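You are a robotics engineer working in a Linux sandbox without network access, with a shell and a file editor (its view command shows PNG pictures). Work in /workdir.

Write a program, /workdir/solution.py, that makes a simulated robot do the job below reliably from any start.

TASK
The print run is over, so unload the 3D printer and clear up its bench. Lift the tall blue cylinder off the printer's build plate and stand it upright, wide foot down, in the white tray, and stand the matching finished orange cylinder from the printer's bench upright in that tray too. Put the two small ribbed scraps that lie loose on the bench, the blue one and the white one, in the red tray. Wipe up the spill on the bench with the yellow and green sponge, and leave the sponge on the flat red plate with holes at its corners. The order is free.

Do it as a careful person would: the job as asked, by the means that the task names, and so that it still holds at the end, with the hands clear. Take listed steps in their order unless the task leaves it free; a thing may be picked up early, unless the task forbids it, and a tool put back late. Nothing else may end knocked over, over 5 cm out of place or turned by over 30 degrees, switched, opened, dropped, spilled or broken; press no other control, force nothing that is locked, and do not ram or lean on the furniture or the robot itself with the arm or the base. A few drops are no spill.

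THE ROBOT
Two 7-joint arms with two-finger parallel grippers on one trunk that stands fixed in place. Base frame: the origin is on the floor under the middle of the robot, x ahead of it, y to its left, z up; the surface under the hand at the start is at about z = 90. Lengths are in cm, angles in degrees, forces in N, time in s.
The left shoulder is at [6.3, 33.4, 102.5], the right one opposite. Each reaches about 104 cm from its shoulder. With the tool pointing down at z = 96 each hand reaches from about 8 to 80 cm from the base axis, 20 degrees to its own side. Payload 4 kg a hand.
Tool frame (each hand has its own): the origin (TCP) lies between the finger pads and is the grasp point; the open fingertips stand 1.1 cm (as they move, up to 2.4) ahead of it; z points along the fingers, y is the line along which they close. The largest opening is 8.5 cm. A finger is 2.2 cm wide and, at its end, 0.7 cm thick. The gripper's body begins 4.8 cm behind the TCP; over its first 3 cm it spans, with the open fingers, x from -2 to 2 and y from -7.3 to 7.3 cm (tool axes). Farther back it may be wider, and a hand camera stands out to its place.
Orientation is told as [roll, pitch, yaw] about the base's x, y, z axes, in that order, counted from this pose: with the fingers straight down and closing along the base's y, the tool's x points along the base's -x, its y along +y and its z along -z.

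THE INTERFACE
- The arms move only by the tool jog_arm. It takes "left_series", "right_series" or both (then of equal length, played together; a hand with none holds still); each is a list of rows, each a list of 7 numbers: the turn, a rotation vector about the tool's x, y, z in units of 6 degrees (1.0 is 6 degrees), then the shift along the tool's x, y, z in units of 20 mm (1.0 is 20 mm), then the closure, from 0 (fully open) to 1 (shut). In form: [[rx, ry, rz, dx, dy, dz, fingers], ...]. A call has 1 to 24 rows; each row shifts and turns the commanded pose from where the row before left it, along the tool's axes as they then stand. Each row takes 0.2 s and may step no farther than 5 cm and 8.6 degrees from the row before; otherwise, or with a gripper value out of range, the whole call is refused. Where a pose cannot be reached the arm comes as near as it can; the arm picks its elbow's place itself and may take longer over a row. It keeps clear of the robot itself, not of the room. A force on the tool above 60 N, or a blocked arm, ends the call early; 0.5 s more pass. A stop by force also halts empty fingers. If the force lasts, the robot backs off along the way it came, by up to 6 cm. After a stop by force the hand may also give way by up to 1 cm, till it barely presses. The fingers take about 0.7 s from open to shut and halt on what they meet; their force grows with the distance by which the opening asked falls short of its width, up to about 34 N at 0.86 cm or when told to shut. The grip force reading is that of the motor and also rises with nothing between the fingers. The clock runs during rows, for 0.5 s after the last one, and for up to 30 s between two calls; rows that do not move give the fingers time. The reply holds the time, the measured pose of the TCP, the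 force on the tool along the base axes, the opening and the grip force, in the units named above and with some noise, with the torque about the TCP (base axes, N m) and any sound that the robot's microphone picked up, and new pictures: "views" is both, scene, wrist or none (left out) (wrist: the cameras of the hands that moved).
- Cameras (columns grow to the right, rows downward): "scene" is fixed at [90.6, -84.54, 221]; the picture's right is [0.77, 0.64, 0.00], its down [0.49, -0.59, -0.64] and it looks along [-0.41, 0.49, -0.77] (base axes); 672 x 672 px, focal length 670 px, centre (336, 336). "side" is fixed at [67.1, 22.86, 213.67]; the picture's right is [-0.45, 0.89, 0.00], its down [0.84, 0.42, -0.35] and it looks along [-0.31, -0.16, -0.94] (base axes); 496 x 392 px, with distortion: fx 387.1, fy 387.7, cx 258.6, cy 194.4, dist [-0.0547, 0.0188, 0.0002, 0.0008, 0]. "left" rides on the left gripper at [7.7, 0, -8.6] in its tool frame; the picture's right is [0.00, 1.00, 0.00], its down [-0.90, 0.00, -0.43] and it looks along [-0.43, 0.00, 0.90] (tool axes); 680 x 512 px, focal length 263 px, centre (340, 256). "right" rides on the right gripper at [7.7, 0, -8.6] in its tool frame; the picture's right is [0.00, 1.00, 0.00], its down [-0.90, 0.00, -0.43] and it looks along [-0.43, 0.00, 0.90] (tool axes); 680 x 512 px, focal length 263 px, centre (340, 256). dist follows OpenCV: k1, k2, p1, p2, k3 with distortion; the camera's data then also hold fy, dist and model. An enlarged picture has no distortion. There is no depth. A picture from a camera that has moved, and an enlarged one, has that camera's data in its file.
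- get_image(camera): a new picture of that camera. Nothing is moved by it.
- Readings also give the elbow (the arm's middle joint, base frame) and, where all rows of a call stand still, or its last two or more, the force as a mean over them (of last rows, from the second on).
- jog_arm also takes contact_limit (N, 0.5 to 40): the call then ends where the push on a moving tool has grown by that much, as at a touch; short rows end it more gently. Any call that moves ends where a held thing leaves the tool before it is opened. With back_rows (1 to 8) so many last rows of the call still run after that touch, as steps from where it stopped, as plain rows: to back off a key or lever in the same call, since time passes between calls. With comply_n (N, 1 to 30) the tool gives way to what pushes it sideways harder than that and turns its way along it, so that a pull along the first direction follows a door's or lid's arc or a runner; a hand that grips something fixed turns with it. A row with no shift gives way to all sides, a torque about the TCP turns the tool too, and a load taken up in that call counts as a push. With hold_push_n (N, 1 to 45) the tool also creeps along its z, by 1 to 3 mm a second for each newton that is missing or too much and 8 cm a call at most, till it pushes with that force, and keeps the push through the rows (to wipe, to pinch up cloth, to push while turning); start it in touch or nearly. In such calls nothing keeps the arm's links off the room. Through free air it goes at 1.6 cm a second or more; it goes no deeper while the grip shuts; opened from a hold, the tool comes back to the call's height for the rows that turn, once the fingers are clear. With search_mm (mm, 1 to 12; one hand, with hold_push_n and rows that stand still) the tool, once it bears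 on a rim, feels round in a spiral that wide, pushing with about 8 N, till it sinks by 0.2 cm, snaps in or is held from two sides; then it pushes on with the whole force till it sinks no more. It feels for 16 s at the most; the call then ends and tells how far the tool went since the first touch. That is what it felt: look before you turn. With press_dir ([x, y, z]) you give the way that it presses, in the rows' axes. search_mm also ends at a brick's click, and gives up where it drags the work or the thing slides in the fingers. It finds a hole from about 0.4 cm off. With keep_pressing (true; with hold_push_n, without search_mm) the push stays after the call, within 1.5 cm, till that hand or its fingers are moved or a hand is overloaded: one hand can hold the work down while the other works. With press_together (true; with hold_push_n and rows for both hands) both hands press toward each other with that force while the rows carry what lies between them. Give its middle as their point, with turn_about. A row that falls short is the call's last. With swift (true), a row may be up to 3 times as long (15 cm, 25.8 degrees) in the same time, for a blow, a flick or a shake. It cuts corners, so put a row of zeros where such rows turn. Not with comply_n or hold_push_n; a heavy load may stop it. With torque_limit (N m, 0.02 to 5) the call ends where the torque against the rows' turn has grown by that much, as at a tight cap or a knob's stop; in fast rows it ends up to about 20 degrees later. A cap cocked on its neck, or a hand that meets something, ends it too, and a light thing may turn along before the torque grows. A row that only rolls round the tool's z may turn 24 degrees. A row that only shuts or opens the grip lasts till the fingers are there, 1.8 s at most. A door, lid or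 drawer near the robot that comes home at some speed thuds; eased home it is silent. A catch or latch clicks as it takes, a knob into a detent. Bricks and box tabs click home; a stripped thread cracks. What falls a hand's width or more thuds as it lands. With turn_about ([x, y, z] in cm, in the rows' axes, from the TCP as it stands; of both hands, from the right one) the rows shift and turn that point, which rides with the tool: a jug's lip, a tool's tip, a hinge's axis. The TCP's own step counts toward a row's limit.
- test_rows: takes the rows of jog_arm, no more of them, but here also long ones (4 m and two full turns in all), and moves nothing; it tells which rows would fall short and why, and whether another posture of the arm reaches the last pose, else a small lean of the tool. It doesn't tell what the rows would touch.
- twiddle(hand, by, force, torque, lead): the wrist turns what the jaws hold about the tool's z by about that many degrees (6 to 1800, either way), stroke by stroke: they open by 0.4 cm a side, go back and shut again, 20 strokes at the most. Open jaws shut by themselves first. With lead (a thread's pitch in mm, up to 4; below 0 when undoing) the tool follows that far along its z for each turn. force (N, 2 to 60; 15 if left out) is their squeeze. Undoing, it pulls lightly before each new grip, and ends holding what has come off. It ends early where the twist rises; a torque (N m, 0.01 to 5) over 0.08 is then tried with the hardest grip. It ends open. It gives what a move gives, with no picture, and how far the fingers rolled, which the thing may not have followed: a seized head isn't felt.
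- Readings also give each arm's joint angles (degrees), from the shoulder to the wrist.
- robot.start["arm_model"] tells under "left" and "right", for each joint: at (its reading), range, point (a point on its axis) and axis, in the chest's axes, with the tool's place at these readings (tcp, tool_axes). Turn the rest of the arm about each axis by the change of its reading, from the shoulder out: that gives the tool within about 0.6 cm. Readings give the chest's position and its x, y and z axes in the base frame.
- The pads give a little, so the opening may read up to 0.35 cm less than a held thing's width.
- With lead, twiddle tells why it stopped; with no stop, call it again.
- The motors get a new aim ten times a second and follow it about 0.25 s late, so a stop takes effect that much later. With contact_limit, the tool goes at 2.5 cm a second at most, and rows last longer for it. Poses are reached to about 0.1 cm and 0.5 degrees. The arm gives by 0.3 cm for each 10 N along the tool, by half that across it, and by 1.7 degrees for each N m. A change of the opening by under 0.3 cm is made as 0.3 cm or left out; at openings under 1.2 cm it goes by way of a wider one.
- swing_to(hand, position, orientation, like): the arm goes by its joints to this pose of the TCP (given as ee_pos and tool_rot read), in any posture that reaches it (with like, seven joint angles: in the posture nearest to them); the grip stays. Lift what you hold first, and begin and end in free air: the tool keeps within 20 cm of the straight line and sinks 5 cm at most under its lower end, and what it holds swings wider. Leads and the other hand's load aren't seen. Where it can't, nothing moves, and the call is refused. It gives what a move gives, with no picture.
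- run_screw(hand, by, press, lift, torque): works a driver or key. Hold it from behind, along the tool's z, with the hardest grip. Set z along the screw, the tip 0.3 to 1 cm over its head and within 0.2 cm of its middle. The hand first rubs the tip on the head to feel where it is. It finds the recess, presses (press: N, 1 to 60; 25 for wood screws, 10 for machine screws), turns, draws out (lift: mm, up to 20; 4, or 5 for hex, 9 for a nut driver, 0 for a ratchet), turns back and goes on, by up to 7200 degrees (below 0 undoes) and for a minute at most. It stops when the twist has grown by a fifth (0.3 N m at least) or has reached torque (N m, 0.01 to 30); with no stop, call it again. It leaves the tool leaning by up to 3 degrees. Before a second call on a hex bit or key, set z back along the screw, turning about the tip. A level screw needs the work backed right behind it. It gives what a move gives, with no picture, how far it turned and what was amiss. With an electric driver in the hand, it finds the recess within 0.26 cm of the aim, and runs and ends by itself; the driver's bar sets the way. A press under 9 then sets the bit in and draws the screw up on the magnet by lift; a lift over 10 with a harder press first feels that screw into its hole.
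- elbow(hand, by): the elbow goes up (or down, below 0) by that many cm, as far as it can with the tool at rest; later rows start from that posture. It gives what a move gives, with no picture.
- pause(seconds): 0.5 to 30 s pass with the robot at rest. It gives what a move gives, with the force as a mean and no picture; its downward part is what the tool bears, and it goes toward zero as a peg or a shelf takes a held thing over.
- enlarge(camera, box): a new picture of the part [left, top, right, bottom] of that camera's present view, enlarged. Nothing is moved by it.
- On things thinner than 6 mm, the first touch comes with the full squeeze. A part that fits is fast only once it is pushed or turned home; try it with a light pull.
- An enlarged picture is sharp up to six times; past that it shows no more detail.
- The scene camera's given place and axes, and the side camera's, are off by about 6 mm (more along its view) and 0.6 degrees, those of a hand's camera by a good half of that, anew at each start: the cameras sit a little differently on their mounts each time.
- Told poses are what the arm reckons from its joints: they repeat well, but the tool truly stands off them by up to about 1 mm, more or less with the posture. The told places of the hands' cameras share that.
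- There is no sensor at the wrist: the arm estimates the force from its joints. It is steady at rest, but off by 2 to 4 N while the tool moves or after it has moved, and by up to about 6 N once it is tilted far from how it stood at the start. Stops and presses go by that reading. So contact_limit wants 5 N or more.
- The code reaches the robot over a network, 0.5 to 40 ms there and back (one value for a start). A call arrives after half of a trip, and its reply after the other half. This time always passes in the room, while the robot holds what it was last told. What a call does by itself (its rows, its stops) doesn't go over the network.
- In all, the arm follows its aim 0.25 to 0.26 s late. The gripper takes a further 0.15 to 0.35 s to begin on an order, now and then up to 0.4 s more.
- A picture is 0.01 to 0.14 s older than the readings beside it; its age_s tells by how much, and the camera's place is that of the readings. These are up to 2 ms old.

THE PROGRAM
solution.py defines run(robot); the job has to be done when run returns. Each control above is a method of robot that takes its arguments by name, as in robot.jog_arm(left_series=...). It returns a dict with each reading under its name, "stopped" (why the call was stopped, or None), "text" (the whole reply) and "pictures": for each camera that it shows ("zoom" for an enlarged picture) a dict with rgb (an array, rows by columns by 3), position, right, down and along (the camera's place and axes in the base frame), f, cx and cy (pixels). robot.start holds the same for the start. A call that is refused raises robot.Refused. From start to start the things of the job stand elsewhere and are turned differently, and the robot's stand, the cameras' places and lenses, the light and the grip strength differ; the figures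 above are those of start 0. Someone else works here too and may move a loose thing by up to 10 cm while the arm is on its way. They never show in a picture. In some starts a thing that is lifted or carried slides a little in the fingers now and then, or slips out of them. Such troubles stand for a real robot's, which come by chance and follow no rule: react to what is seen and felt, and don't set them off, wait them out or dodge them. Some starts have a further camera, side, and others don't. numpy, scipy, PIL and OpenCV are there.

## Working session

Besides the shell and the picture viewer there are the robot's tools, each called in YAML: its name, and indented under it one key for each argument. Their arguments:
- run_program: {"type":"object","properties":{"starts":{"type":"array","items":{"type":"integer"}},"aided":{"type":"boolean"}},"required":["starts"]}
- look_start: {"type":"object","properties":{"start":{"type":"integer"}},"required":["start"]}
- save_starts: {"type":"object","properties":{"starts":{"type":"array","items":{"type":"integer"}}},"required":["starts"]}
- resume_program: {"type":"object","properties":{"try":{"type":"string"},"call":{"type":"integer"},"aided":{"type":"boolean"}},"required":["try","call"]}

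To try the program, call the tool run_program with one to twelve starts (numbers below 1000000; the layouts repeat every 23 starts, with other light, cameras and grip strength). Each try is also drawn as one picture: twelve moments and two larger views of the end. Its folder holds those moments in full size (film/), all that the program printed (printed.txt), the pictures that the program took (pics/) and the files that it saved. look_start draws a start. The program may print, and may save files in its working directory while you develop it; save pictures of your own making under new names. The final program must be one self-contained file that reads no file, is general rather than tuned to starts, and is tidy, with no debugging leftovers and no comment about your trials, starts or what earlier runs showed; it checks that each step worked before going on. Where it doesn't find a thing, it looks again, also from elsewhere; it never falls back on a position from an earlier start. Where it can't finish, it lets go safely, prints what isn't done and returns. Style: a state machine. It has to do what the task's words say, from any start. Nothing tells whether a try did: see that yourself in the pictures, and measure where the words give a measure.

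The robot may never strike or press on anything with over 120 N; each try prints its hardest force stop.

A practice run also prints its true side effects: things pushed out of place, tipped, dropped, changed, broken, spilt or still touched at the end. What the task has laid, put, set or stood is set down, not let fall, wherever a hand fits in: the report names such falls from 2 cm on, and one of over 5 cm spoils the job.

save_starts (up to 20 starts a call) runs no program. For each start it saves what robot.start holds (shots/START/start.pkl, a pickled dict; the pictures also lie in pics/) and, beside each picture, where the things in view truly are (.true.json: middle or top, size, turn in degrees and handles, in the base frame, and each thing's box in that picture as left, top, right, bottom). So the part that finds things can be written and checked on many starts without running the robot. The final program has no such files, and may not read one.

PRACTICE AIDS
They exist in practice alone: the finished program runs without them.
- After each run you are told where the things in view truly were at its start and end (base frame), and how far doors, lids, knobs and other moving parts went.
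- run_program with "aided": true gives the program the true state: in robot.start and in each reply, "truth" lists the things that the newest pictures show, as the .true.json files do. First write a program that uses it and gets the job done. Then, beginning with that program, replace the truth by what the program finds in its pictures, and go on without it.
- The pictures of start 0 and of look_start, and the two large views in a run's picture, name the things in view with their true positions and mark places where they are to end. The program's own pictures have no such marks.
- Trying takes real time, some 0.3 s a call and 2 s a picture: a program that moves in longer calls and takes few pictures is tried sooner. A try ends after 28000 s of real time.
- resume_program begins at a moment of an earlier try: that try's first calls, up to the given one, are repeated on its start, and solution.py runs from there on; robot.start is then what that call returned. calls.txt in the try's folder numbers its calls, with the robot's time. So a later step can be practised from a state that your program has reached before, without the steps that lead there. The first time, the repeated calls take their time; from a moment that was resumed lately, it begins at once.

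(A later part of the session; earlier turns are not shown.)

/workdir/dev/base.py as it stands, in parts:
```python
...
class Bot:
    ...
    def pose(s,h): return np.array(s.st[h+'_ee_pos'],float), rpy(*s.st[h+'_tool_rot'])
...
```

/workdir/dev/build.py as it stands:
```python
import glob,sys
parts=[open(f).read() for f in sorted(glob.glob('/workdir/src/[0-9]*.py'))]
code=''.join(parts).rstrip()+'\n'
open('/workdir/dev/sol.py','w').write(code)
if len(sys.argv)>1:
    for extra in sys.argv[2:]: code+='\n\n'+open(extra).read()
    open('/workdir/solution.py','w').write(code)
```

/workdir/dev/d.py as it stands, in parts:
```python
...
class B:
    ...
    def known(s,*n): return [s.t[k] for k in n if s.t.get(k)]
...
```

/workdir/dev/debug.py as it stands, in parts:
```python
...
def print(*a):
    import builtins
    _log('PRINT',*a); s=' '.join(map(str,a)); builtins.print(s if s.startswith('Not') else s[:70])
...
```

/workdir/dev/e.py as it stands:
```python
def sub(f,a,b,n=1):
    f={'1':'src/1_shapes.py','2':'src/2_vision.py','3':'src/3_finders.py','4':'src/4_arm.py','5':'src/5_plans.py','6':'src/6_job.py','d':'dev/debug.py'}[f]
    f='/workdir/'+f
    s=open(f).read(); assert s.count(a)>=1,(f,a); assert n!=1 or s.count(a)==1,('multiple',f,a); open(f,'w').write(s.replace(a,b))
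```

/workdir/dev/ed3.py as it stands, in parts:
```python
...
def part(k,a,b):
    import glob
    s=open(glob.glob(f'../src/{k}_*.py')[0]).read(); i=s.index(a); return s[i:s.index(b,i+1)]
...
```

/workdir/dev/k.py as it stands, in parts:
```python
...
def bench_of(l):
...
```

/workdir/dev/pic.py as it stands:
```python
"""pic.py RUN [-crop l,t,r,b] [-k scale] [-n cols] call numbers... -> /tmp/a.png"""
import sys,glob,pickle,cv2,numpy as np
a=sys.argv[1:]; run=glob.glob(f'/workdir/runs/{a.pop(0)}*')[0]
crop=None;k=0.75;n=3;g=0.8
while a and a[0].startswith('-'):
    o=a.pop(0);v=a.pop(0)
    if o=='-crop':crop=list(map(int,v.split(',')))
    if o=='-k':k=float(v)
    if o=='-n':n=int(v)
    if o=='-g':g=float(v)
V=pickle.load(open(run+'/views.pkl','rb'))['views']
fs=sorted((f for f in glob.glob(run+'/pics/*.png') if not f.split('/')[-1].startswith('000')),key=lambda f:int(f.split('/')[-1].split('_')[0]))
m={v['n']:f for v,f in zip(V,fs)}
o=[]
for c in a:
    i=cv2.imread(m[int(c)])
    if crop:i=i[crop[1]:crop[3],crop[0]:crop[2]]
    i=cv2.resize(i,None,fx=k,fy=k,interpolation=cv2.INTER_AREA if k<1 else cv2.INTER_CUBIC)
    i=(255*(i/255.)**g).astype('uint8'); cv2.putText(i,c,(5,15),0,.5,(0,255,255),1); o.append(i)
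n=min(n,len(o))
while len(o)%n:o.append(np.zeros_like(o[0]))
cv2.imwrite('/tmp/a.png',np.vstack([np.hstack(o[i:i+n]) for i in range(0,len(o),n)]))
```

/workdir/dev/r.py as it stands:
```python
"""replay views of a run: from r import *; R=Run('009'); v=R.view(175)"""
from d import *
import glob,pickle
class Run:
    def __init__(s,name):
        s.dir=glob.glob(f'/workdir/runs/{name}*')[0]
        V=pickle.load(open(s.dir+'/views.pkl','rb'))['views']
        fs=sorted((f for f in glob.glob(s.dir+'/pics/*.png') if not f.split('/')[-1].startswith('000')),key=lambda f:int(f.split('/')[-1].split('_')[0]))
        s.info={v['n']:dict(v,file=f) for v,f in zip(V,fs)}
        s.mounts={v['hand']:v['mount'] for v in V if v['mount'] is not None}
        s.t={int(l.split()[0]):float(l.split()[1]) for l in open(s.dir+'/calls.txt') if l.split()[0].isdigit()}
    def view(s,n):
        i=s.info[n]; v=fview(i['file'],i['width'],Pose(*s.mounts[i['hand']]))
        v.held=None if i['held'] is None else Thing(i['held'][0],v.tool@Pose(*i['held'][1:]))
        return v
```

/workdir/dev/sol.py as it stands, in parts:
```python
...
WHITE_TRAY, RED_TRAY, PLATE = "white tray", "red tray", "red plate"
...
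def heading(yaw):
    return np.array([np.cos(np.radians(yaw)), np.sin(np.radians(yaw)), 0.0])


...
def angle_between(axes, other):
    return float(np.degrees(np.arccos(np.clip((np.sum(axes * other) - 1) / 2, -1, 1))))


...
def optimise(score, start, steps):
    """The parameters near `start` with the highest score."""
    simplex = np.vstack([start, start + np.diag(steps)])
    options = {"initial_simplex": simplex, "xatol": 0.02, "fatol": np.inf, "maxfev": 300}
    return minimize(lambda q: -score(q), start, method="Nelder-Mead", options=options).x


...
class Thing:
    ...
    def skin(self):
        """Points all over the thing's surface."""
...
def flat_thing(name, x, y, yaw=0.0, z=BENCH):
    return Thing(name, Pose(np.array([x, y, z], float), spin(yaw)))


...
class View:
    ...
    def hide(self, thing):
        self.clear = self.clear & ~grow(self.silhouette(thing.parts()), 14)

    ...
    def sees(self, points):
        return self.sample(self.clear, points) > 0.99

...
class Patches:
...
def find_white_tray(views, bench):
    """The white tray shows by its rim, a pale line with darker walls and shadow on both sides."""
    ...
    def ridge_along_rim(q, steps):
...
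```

```bash
cd /workdir && grep -v "UNTWIST\|clutter\|litter\|in hand" runs/038_start308/log.txt | awk '/== REACH orange cylinder call 205/{f=1} f' | cut -c1-150 | head -90; python3 dev/pic.py 038_start308 -k 0.8 196 271 274 280
```

```text
== REACH orange cylinder call 205 cpu 17
  fingers 6.5 6.51 z 115.07
  grasp right [ 37.81 -59.5   92.85 307.73  19.73  40.45] open 6.5 room 3.0 0.7s
== GRIP orange cylinder call 208 cpu 18
 look 209_right [38, -60, 101, 308, 20, 40] w 6.51 j [-51, 35, 22, 85, -41, 99, 144]
  find orange cylinder [ 42.73 -49.5   93.05] yaw 64 axis [-0.44 -0.89 -0.12] | [(0.92)]
 look 211_right [38, -59, 99, 307, 19, 40] w 6.51 j [-51, 36, 21, 86, -41, 97, 145]
  find orange cylinder [ 42.78 -49.47  93.05] yaw 64 axis [-0.44 -0.89 -0.12] | [(0.93)]
  feel left 0.09 [ 37.93 -59.39  92.92]
  fingers 0 3.08 z 92.92
== CARRY orange cylinder call 216 cpu 18
  place ([31.2, -7.4, 101.4, 239.4, 39.9, -33.5], 2.7, 0.6) 0.3s
 look 220_right [31, -7, 108, 240, 40, -33] w 3.08 j [49, 26, -46, 98, 52, 107, 36]
  find white tray None | [(0.83), (0.86)]
 look 223_right [31, -22, 122, 236, 0, 0] w 3.08 j [2, -4, -18, 78, -2, 106, 59]
  find white tray None | [(0.9), (0.91)]
 look 226_right [31, -22, 122, 236, 0, 0] w 3.08 j [2, -5, -18, 79, -2, 105, 60]
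  find white tray None | [(0.9), (0.92)]
 look 229_right [36, -18, 122, 233, 0, 0] w 3.08 j [7, 5, -23, 70, 2, 106, 51]
  find white tray None | [(0.9), (0.91)]
 look 232_right [30, -41, 122, 237, 0, 0] w 3.08 j [-16, -6, 2, 81, 0, 106, 58]
  find white tray None | []
 look 235_right [50, -24, 118, 236, 7, 13] w 3.08 j [-3, 12, -9, 69, -10, 90, 54]
  find white tray [ 32.48 -14.05  90.  ] yaw 89 | []
 look 238_right [31, -23, 122, 237, 0, 0] w 3.08 j [4, -4, -15, 77, -1, 107, 60]
  find white tray None | [(0.9), (0.91)]
 look 241_right [40, -2, 119, 246, -3, 15] w 3.08 j [18, 18, -25, 64, -6, 93, 58]
  find white tray None | []
 look 244_right [44, -38, 120, 238, 18, -10] w 3.08 j [-5, -2, -6, 84, 10, 81, 60]
  find white tray None | []
 look 247_right [50, 0, 119, 206, 8, 13] w 3.08 j [24, 26, -20, 51, 3, 90, 20]
  find white tray None | []
 look 250_right [29, -58, 122, 207, 0, 0] w 3.08 j [-30, 5, 20, 70, -2, 106, 31]
  find white tray [ 32.32 -14.38  90.  ] yaw 90 | []
 look 253_right [28, -22, 122, 213, 0, 0] w 3.08 j [1, -7, -20, 80, -3, 107, 38]
  find white tray None | [(0.87), (0.91)]
 look 256_right [42, -61, 119, 226, 15, 0] w 3.08 j [-32, 11, 19, 70, -15, 89, 50]
  find white tray [ 32.26 -14.51  90.  ] yaw 90 | []
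 look 259_right [31, -23, 122, 238, 0, 0] w 3.08 j [4, -4, -15, 78, -1, 106, 60]
  find white tray None | [(0.88), (0.92)]
 look 262_right [37, 21, 117, 241, 10, 23] w 3.08 j [42, 29, -35, 55, 18, 74, 49]
  find white tray None | [(0.82), (0.85)]
 look 265_right [52, 27, 119, 327, 26, 31] w 3.08 j [39, 41, -43, 40, 39, 66, 133]
  find white tray None | [(0.83), (0.87)]
!! SETBACK the white tray is nowhere to be seen
PRINT carry (orange cylinder): the white tray is nowhere to be seen
== RECOVER orange cylinder call 265 cpu 22
== CARRY orange cylinder call 268 cpu 22
  place ([31.3, -8.2, 101.4, 239.7, 39.9, -33.5], 2.7, 0.7) 0.2s
 look 271_right [31, -8, 108, 240, 40, -33] w 3.08 j [63, 21, -24, 100, 47, 98, 43]
  find white tray None | [(0.84), (0.88)]
 look 274_right [31, -23, 122, 238, 0, 0] w 3.08 j [27, -5, 5, 78, 0, 107, 58]
  find white tray None | [(0.88), (0.93)]
 look 277_right [31, -23, 122, 238, 0, 0] w 3.08 j [27, -5, 5, 80, 0, 106, 58]
  find white tray None | [(0.88), (0.93)]
 look 280_right [36, -18, 122, 233, 0, 0] w 3.08 j [29, 4, 3, 71, 0, 106, 54]
  find white tray None | [(0.88), (0.92)]
 look 283_right [30, -41, 122, 237, 0, 0] w 3.08 j [9, -8, 22, 81, 3, 106, 54]
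  find white tray None | []
 look 286_right [50, -24, 119, 236, 8, 13] w 3.08 j [15, 12, 16, 70, -16, 91, 59]
  find white tray [ 32.31 -14.22  90.  ] yaw 89 | []
 look 289_right [31, -23, 122, 237, 0, 0] w 3.08 j [26, -5, 4, 79, 0, 106, 57]
  find white tray None | [(0.88), (0.92)]
 look 292_right [40, -2, 119, 247, -3, 15] w 3.08 j [34, 16, 1, 65, -14, 94, 65]
  find white tray None | []
 look 295_right [44, -38, 120, 238, 17, -10] w 3.08 j [16, -3, 14, 84, 11, 82, 58]
  find white tray None | []
 look 298_right [50, 0, 119, 206, 8, 13] w 3.08 j [36, 24, 4, 52, -8, 90, 27]
  find white tray None | []
 look 301_right [29, -58, 122, 207, 0, 0] w 3.08 j [-12, 5, 41, 71, -3, 105, 32]
  find white tray [ 32.33 -14.38  90.  ] yaw 90 | []
 look 304_right [28, -22, 122, 213, 0, 0] w 3.08 j [27, -8, 1, 81, 0, 107, 34]
  find white tray [ 32.59 -13.96  90.  ] yaw 91 | [(0.91), (0.92)]
== CARRY orange cylinder call 304 cpu 26
  place ([31.8, -7.3, 101.8, 228.2, 23.3, -40.3], 2.65, 0.1) 0.2s
 look 307_right [32, -7, 108, 229, 23, -40] w 3.08 j [58, 27, -22, 84, 39, 108, 39]
== SET_DOWN orange cylinder call 307 cpu 27
  feel left 0.1 [ 31.87  -7.36 103.03]
  stop row 16 (right hand): the force on the tool changed by as much as [ 31.84  -7.31 101.55] w 3.08
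  feel left 1.21 [ 31.84  -7.31 101.55]
  fingers 6.0 6.08 z 101.55
== CHECK orange cylinder call 311 cpu 27
 look 314_right [32, -12, 122, 220, 0, 0] w 6.08 j [31, 5, -10, 70, 1, 105, 39]
  find orange cylinder [32.55 -8.33 90.38] yaw 0 | [(0.82)]
== CHOOSE orange cylinder call 314 cpu 27
== INSPECT orange cylinder call 314 cpu 27
 look 317_right [32, -16, 122, 228, 0, 0] w 6.08 j [26, 1, -7, 73, 0, 106, 48]
  find white tray [ 32.55 -13.8   90.  ] yaw 90 | []
  find orange cylinder [32.57 -8.49 90.38] yaw 0 | [(0.8)]
  find blue cylinder [ 34.01 -19.16  90.38] yaw 0 | [(0.93)]
```

View /tmp/a.png

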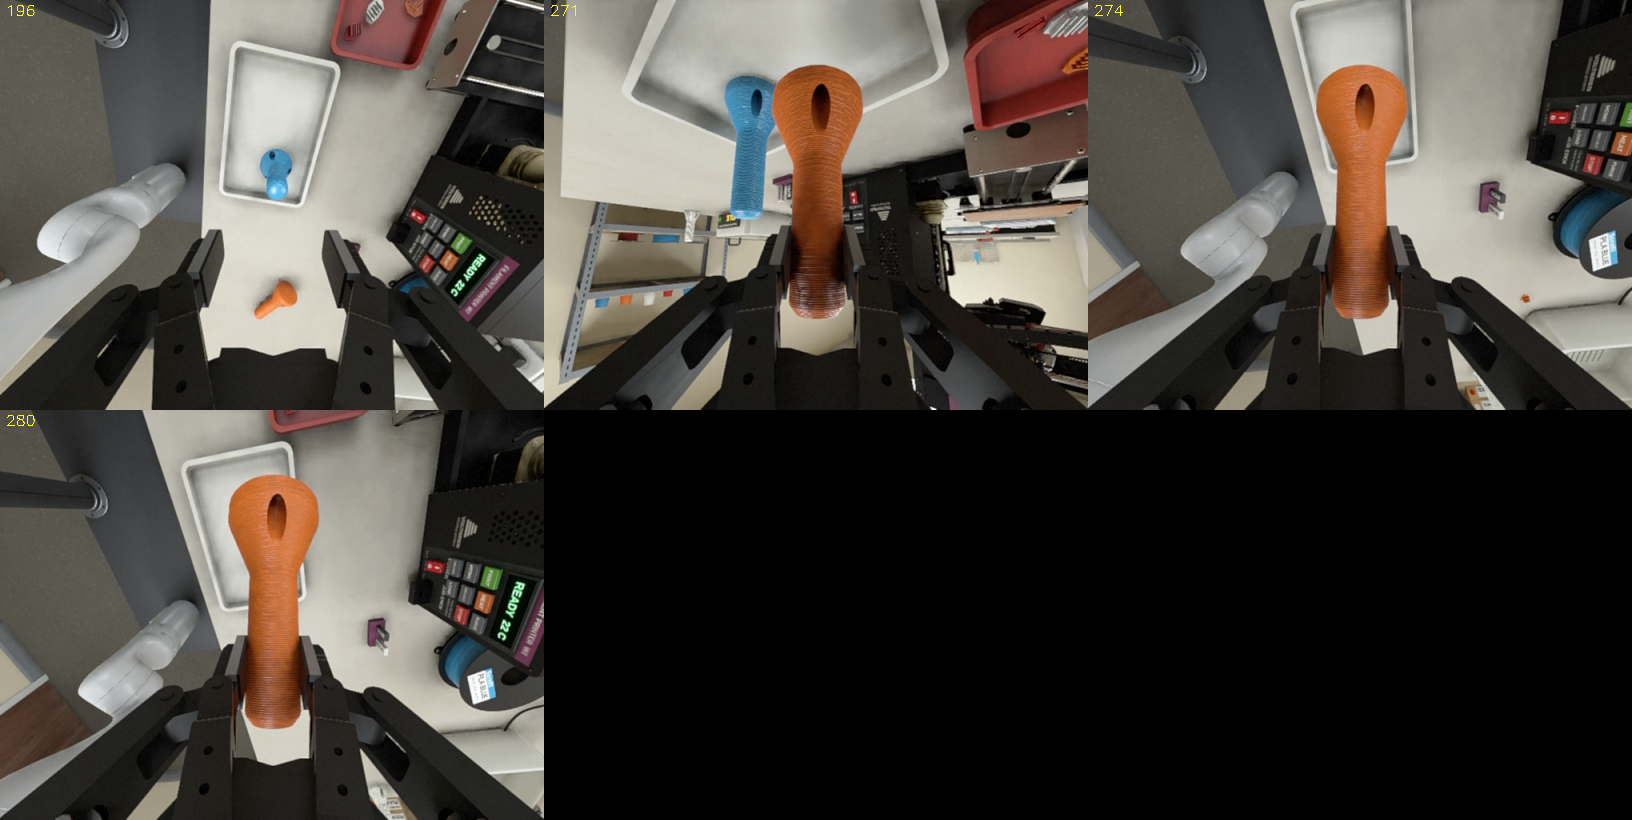

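```bash
cd /workdir/dev && python3 - <<'EOF'
from e import sub
sub('3','''    q = optimise(lambda q: ridge_along_rim(q, layers)[0].sum(), np.array(max(peaks)[1:]), (0.3, 0.3, 0.15))
    total, count = ridge_along_rim(q, layers)
    in_sight, on_rim = count > 0, total > 0.06 * count
    if in_sight.mean() < 0.5 or on_rim.sum() < 0.7 * in_sight.sum() or np.sort(on_rim.sum(1))[1] < 4:
        return None
    return flat_thing(WHITE_TRAY, q[0], q[1], 10 * q[2])
''','''    guesses = [(max(peaks)[1:], 0.5, 3, 0.7)]
    guesses += [((*last.pose.origin[:2], last.yaw / 10), 0.3, 2, 0.8) for last in bench.known(WHITE_TRAY)]
    for start, least_seen, least_sides, least_fit in guesses:
        q = optimise(lambda q: ridge_along_rim(q, layers)[0].sum(), np.array(start), (0.3, 0.3, 0.15))
        total, count = ridge_along_rim(q, layers)
        in_sight, on_rim = count > 0, total > 0.06 * count
        sides = on_rim.sum(1) >= 4
        cornered = sides.sum() >= least_sides and sides[:2].any() and sides[2:].any()
        print("DBG", q.round(1), in_sight.sum(1), on_rim.sum(1))
        if cornered and in_sight.mean() >= least_seen and on_rim.sum() >= least_fit * in_sight.sum():
            return flat_thing(WHITE_TRAY, q[0], q[1], 10 * q[2])
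    return None
''')
EOF
cd .. && python3 dev/build.py x && cd dev && cat > t16.py <<'EOF'
from r import *
from k import bench_of
R=Run('038_start308')
for n in (220,223,229,232,238,253,271,274,280,289):
    b=bench_of(308%23); v=R.view(n)
    if v.held is not None: v.hide(v.held)
    t=find_white_tray([v],b); print(n,t and t.pose.origin)
EOF
head -20 d.py; python3 t16.py
```

```text
import sys,pickle,json,glob,time; sys.path.insert(0,'/workdir/dev')
exec(open('/workdir/dev/build.py').read().split('if len')[0])
from sol import *
import sol
from u import load
np.set_printoptions(precision=2,suppress=True,linewidth=170)
TRUTH=pickle.load(open('/workdir/dev/truth.pkl','rb'))
_s,_c=np.sin(np.radians(25.53)),np.cos(np.radians(25.53))
CAM=Pose(np.array([7.7,0,-8.6]),np.column_stack([[0,1,0],[-_c,0,-_s],[-_s,0,_c]]))
def tool_of(p):
    A=np.column_stack([p['right'],p['down'],p['along']]); R=A@CAM.axes.T
    return Pose(np.array(p['position'])-R@CAM.origin,R)
def fview(f,width=8.52,mount=None):
    p=load(f); return View(p,tool_of(p),width,mount)
def sviews(i):
    s=pickle.load(open(f'/workdir/shots/{i}/start.pkl','rb')); out=[]
    for h in ('left','right'):
        R=Rotation.from_euler('xyz',s[h+'_tool_rot'],degrees=True).as_matrix()@FINGERS_DOWN
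        v=View(s['pictures'][h],Pose(np.array(s[h+'_ee_pos']),R),s[h+'_width']); out.append(v)
    return out
DBG [  50.3 -101.9   10.8] [14 14 14 14] [ 1 14  2  0]
DBG [ 31.9 -13.9  -9. ] [ 4  7 14  6] [ 4  7 11  6]
220 [ 31.92 -13.9   90.  ]
DBG [ 29.4 -14.2   9.1] [14  4  8  0] [14  1  6  0]
DBG [ 32.4 -14.1  -8.9] [8 4 2 5] [8 4 2 5]
223 [ 32.39 -14.08  90.  ]
DBG [ 32.4 -13.9   9. ] [14  1 14  2] [14  1 14  2]
DBG [ 32.3 -13.9  -9. ] [ 1 14  2 14] [ 1 14  2 14]
229 [ 32.3  -13.86  90.  ]
DBG [ 32.5 -14.1   9. ] [14  2  0 14] [14  2  0 14]
DBG [ 32.4 -14.1  -9. ] [ 2 14 14  0] [ 2 14 14  0]
232 [ 32.45 -14.06  90.  ]
DBG [ 31.  -13.8   8. ] [10  4  0  1] [7 3 0 0]
DBG [ 32.3 -14.1  -8.9] [6 5 1 3] [6 5 1 3]
238 None
DBG [ 32.5 -13.9   9. ] [4 8 8 4] [4 8 8 4]
DBG [ 32.5 -13.9  -8.9] [8 4 4 8] [8 4 4 8]
253 [ 32.53 -13.86  90.  ]
DBG [  49.7 -102.8   11. ] [14 14 14 14] [ 0 14  3  0]
DBG [ 32.  -13.9  -9. ] [ 4  7 14  5] [ 4  7 11  5]
271 [ 31.95 -13.88  90.  ]
DBG [ 29.5 -14.    9.1] [14  3  3  1] [14  1  1  0]
DBG [ 32.6 -13.8  -9. ] [7 5 2 0] [7 5 2 0]
274 None
DBG [ 32.3 -13.9   8.9] [14  1 14  2] [14  1 14  2]
DBG [ 32.3 -13.8  -9. ] [ 1 14  2 14] [ 1 14  2 14]
280 [ 32.28 -13.75  90.  ]
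DBG [ 29.7 -14.    9.3] [14  3  6  0] [9 1 4 0]
DBG [ 32.5 -14.2  -9. ] [6 5 2 3] [6 5 2 3]
289 None
```

```bash
cd /workdir/dev && python3 - <<'EOF'
from e import sub
sub('3','''        print("DBG", q.round(1), in_sight.sum(1), on_rim.sum(1))
''','')
sub('3','''    """The white tray shows by its rim, a pale line with darker walls and shadow on both sides."""''','''    """The white tray shows by its rim, a pale line between shadows; where it last stood, one corner will do."""''')
sub('4','''            if np.linalg.norm(self.tool.origin - part[-1].origin) > 1.0 \\
                    or angle_between(self.tool.axes, part[-1].axes) > 3:
                return "the arm fell short"
''','''            leeway = 2.5 if "hold_push_n" in options else 1.0
            if np.linalg.norm(self.tool.origin - part[-1].origin) > leeway \\
                    or angle_between(self.tool.axes, part[-1].axes) > 3:
                return "the arm fell short"
''')
EOF
cd .. && python3 dev/build.py x && cd dev && cat > t17.py <<'EOF'
from r import *
from k import bench_of
from multiprocessing import Pool
def one(d):
    name=d.split('/')[-1]; lay=int(name.split('start')[1])%23; R=Run(name); out=[]
    rng=np.random.default_rng(0)
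    for n in list(R.info)[8::2]:
        v=R.view(n); b=bench_of(lay); true=b.things[WHITE_TRAY]
        if v.sees(true.skin()).mean()<0.25: continue
        if v.held is not None: v.hide(v.held)
        for k in range(3):
            off=rng.uniform(2,10)*heading(rng.uniform(0,360) if k else true.yaw+90*rng.integers(4))
            b.things[WHITE_TRAY]=flat_thing(WHITE_TRAY,*(true.pose.origin+off)[:2],true.yaw)
            t=find_white_tray([v],b)
            out.append((name,n,None if t is None else round(float(np.linalg.norm(t.middle-true.middle)),1),round(float(np.linalg.norm(off)),1)))
    return out
if __name__=='__main__':
    ds=sorted(d for p in sys.argv[1:] for d in glob.glob(f'/workdir/runs/{p}*'))
    res=[r for o in Pool(6).map(one,ds) for r in o]
    print(len(res),sum(r[2] is None for r in res))
    for r in res:
        if r[2] is not None and r[2]>1.0: print(r)
EOF
time python3 t17.py 038 033 | tail -40
```

```text
600 283
('033_start216', 165, 3.1, 7.5)
('033_start216', 165, 3.1, 7.2)
('033_start216', 165, 3.1, 5.1)
('033_start218', 116, 2.2, 2.0)
('033_start219', 129, 1.8, 2.0)
('033_start220', 64, 2.0, 2.0)
('033_start222', 203, 2.2, 2.2)
('033_start224', 98, 1.7, 2.0)
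('033_start225', 226, 3.1, 2.7)
('033_start225', 292, 3.0, 3.6)
('033_start227', 87, 3.1, 2.2)
('033_start228', 27, 1.8, 2.3)
('033_start229', 246, 4.4, 4.5)
('038_start304', 27, 2.4, 2.3)
('038_start308', 232, 2.8, 3.2)
('038_start308', 244, 2.0, 3.6)
('038_start309', 76, 3.2, 2.0)
real	0m59.600s
user	1m50.869s
sys	0m0.448s
```

```bash
cd /workdir/dev && python3 - <<'EOF'
from e import sub
sub('3','last.yaw / 10), 0.3, 2, 0.8)','last.yaw / 10), 0.3, 2, 0.87)')
EOF
cd .. && python3 dev/build.py x && cd dev && python3 t17.py 038 033 | tail -40; python3 t16.py; cd ..; python3 dev/build.py x dev/debug.py
```

```text
600 290
('033_start216', 165, 3.1, 7.5)
('033_start216', 165, 3.1, 7.2)
('033_start216', 165, 3.1, 5.1)
('033_start220', 64, 2.0, 2.0)
('033_start222', 203, 2.2, 2.2)
('033_start225', 226, 3.1, 2.7)
('033_start227', 87, 3.1, 2.2)
('033_start228', 27, 1.8, 2.3)
('038_start304', 27, 2.4, 2.3)
('038_start308', 232, 2.8, 3.2)
220 [ 31.92 -13.9   90.  ]
223 [ 32.39 -14.08  90.  ]
229 [ 32.3  -13.86  90.  ]
232 [ 32.45 -14.06  90.  ]
238 None
253 [ 32.53 -13.86  90.  ]
271 [ 31.95 -13.88  90.  ]
274 None
280 [ 32.28 -13.75  90.  ]
289 None
```

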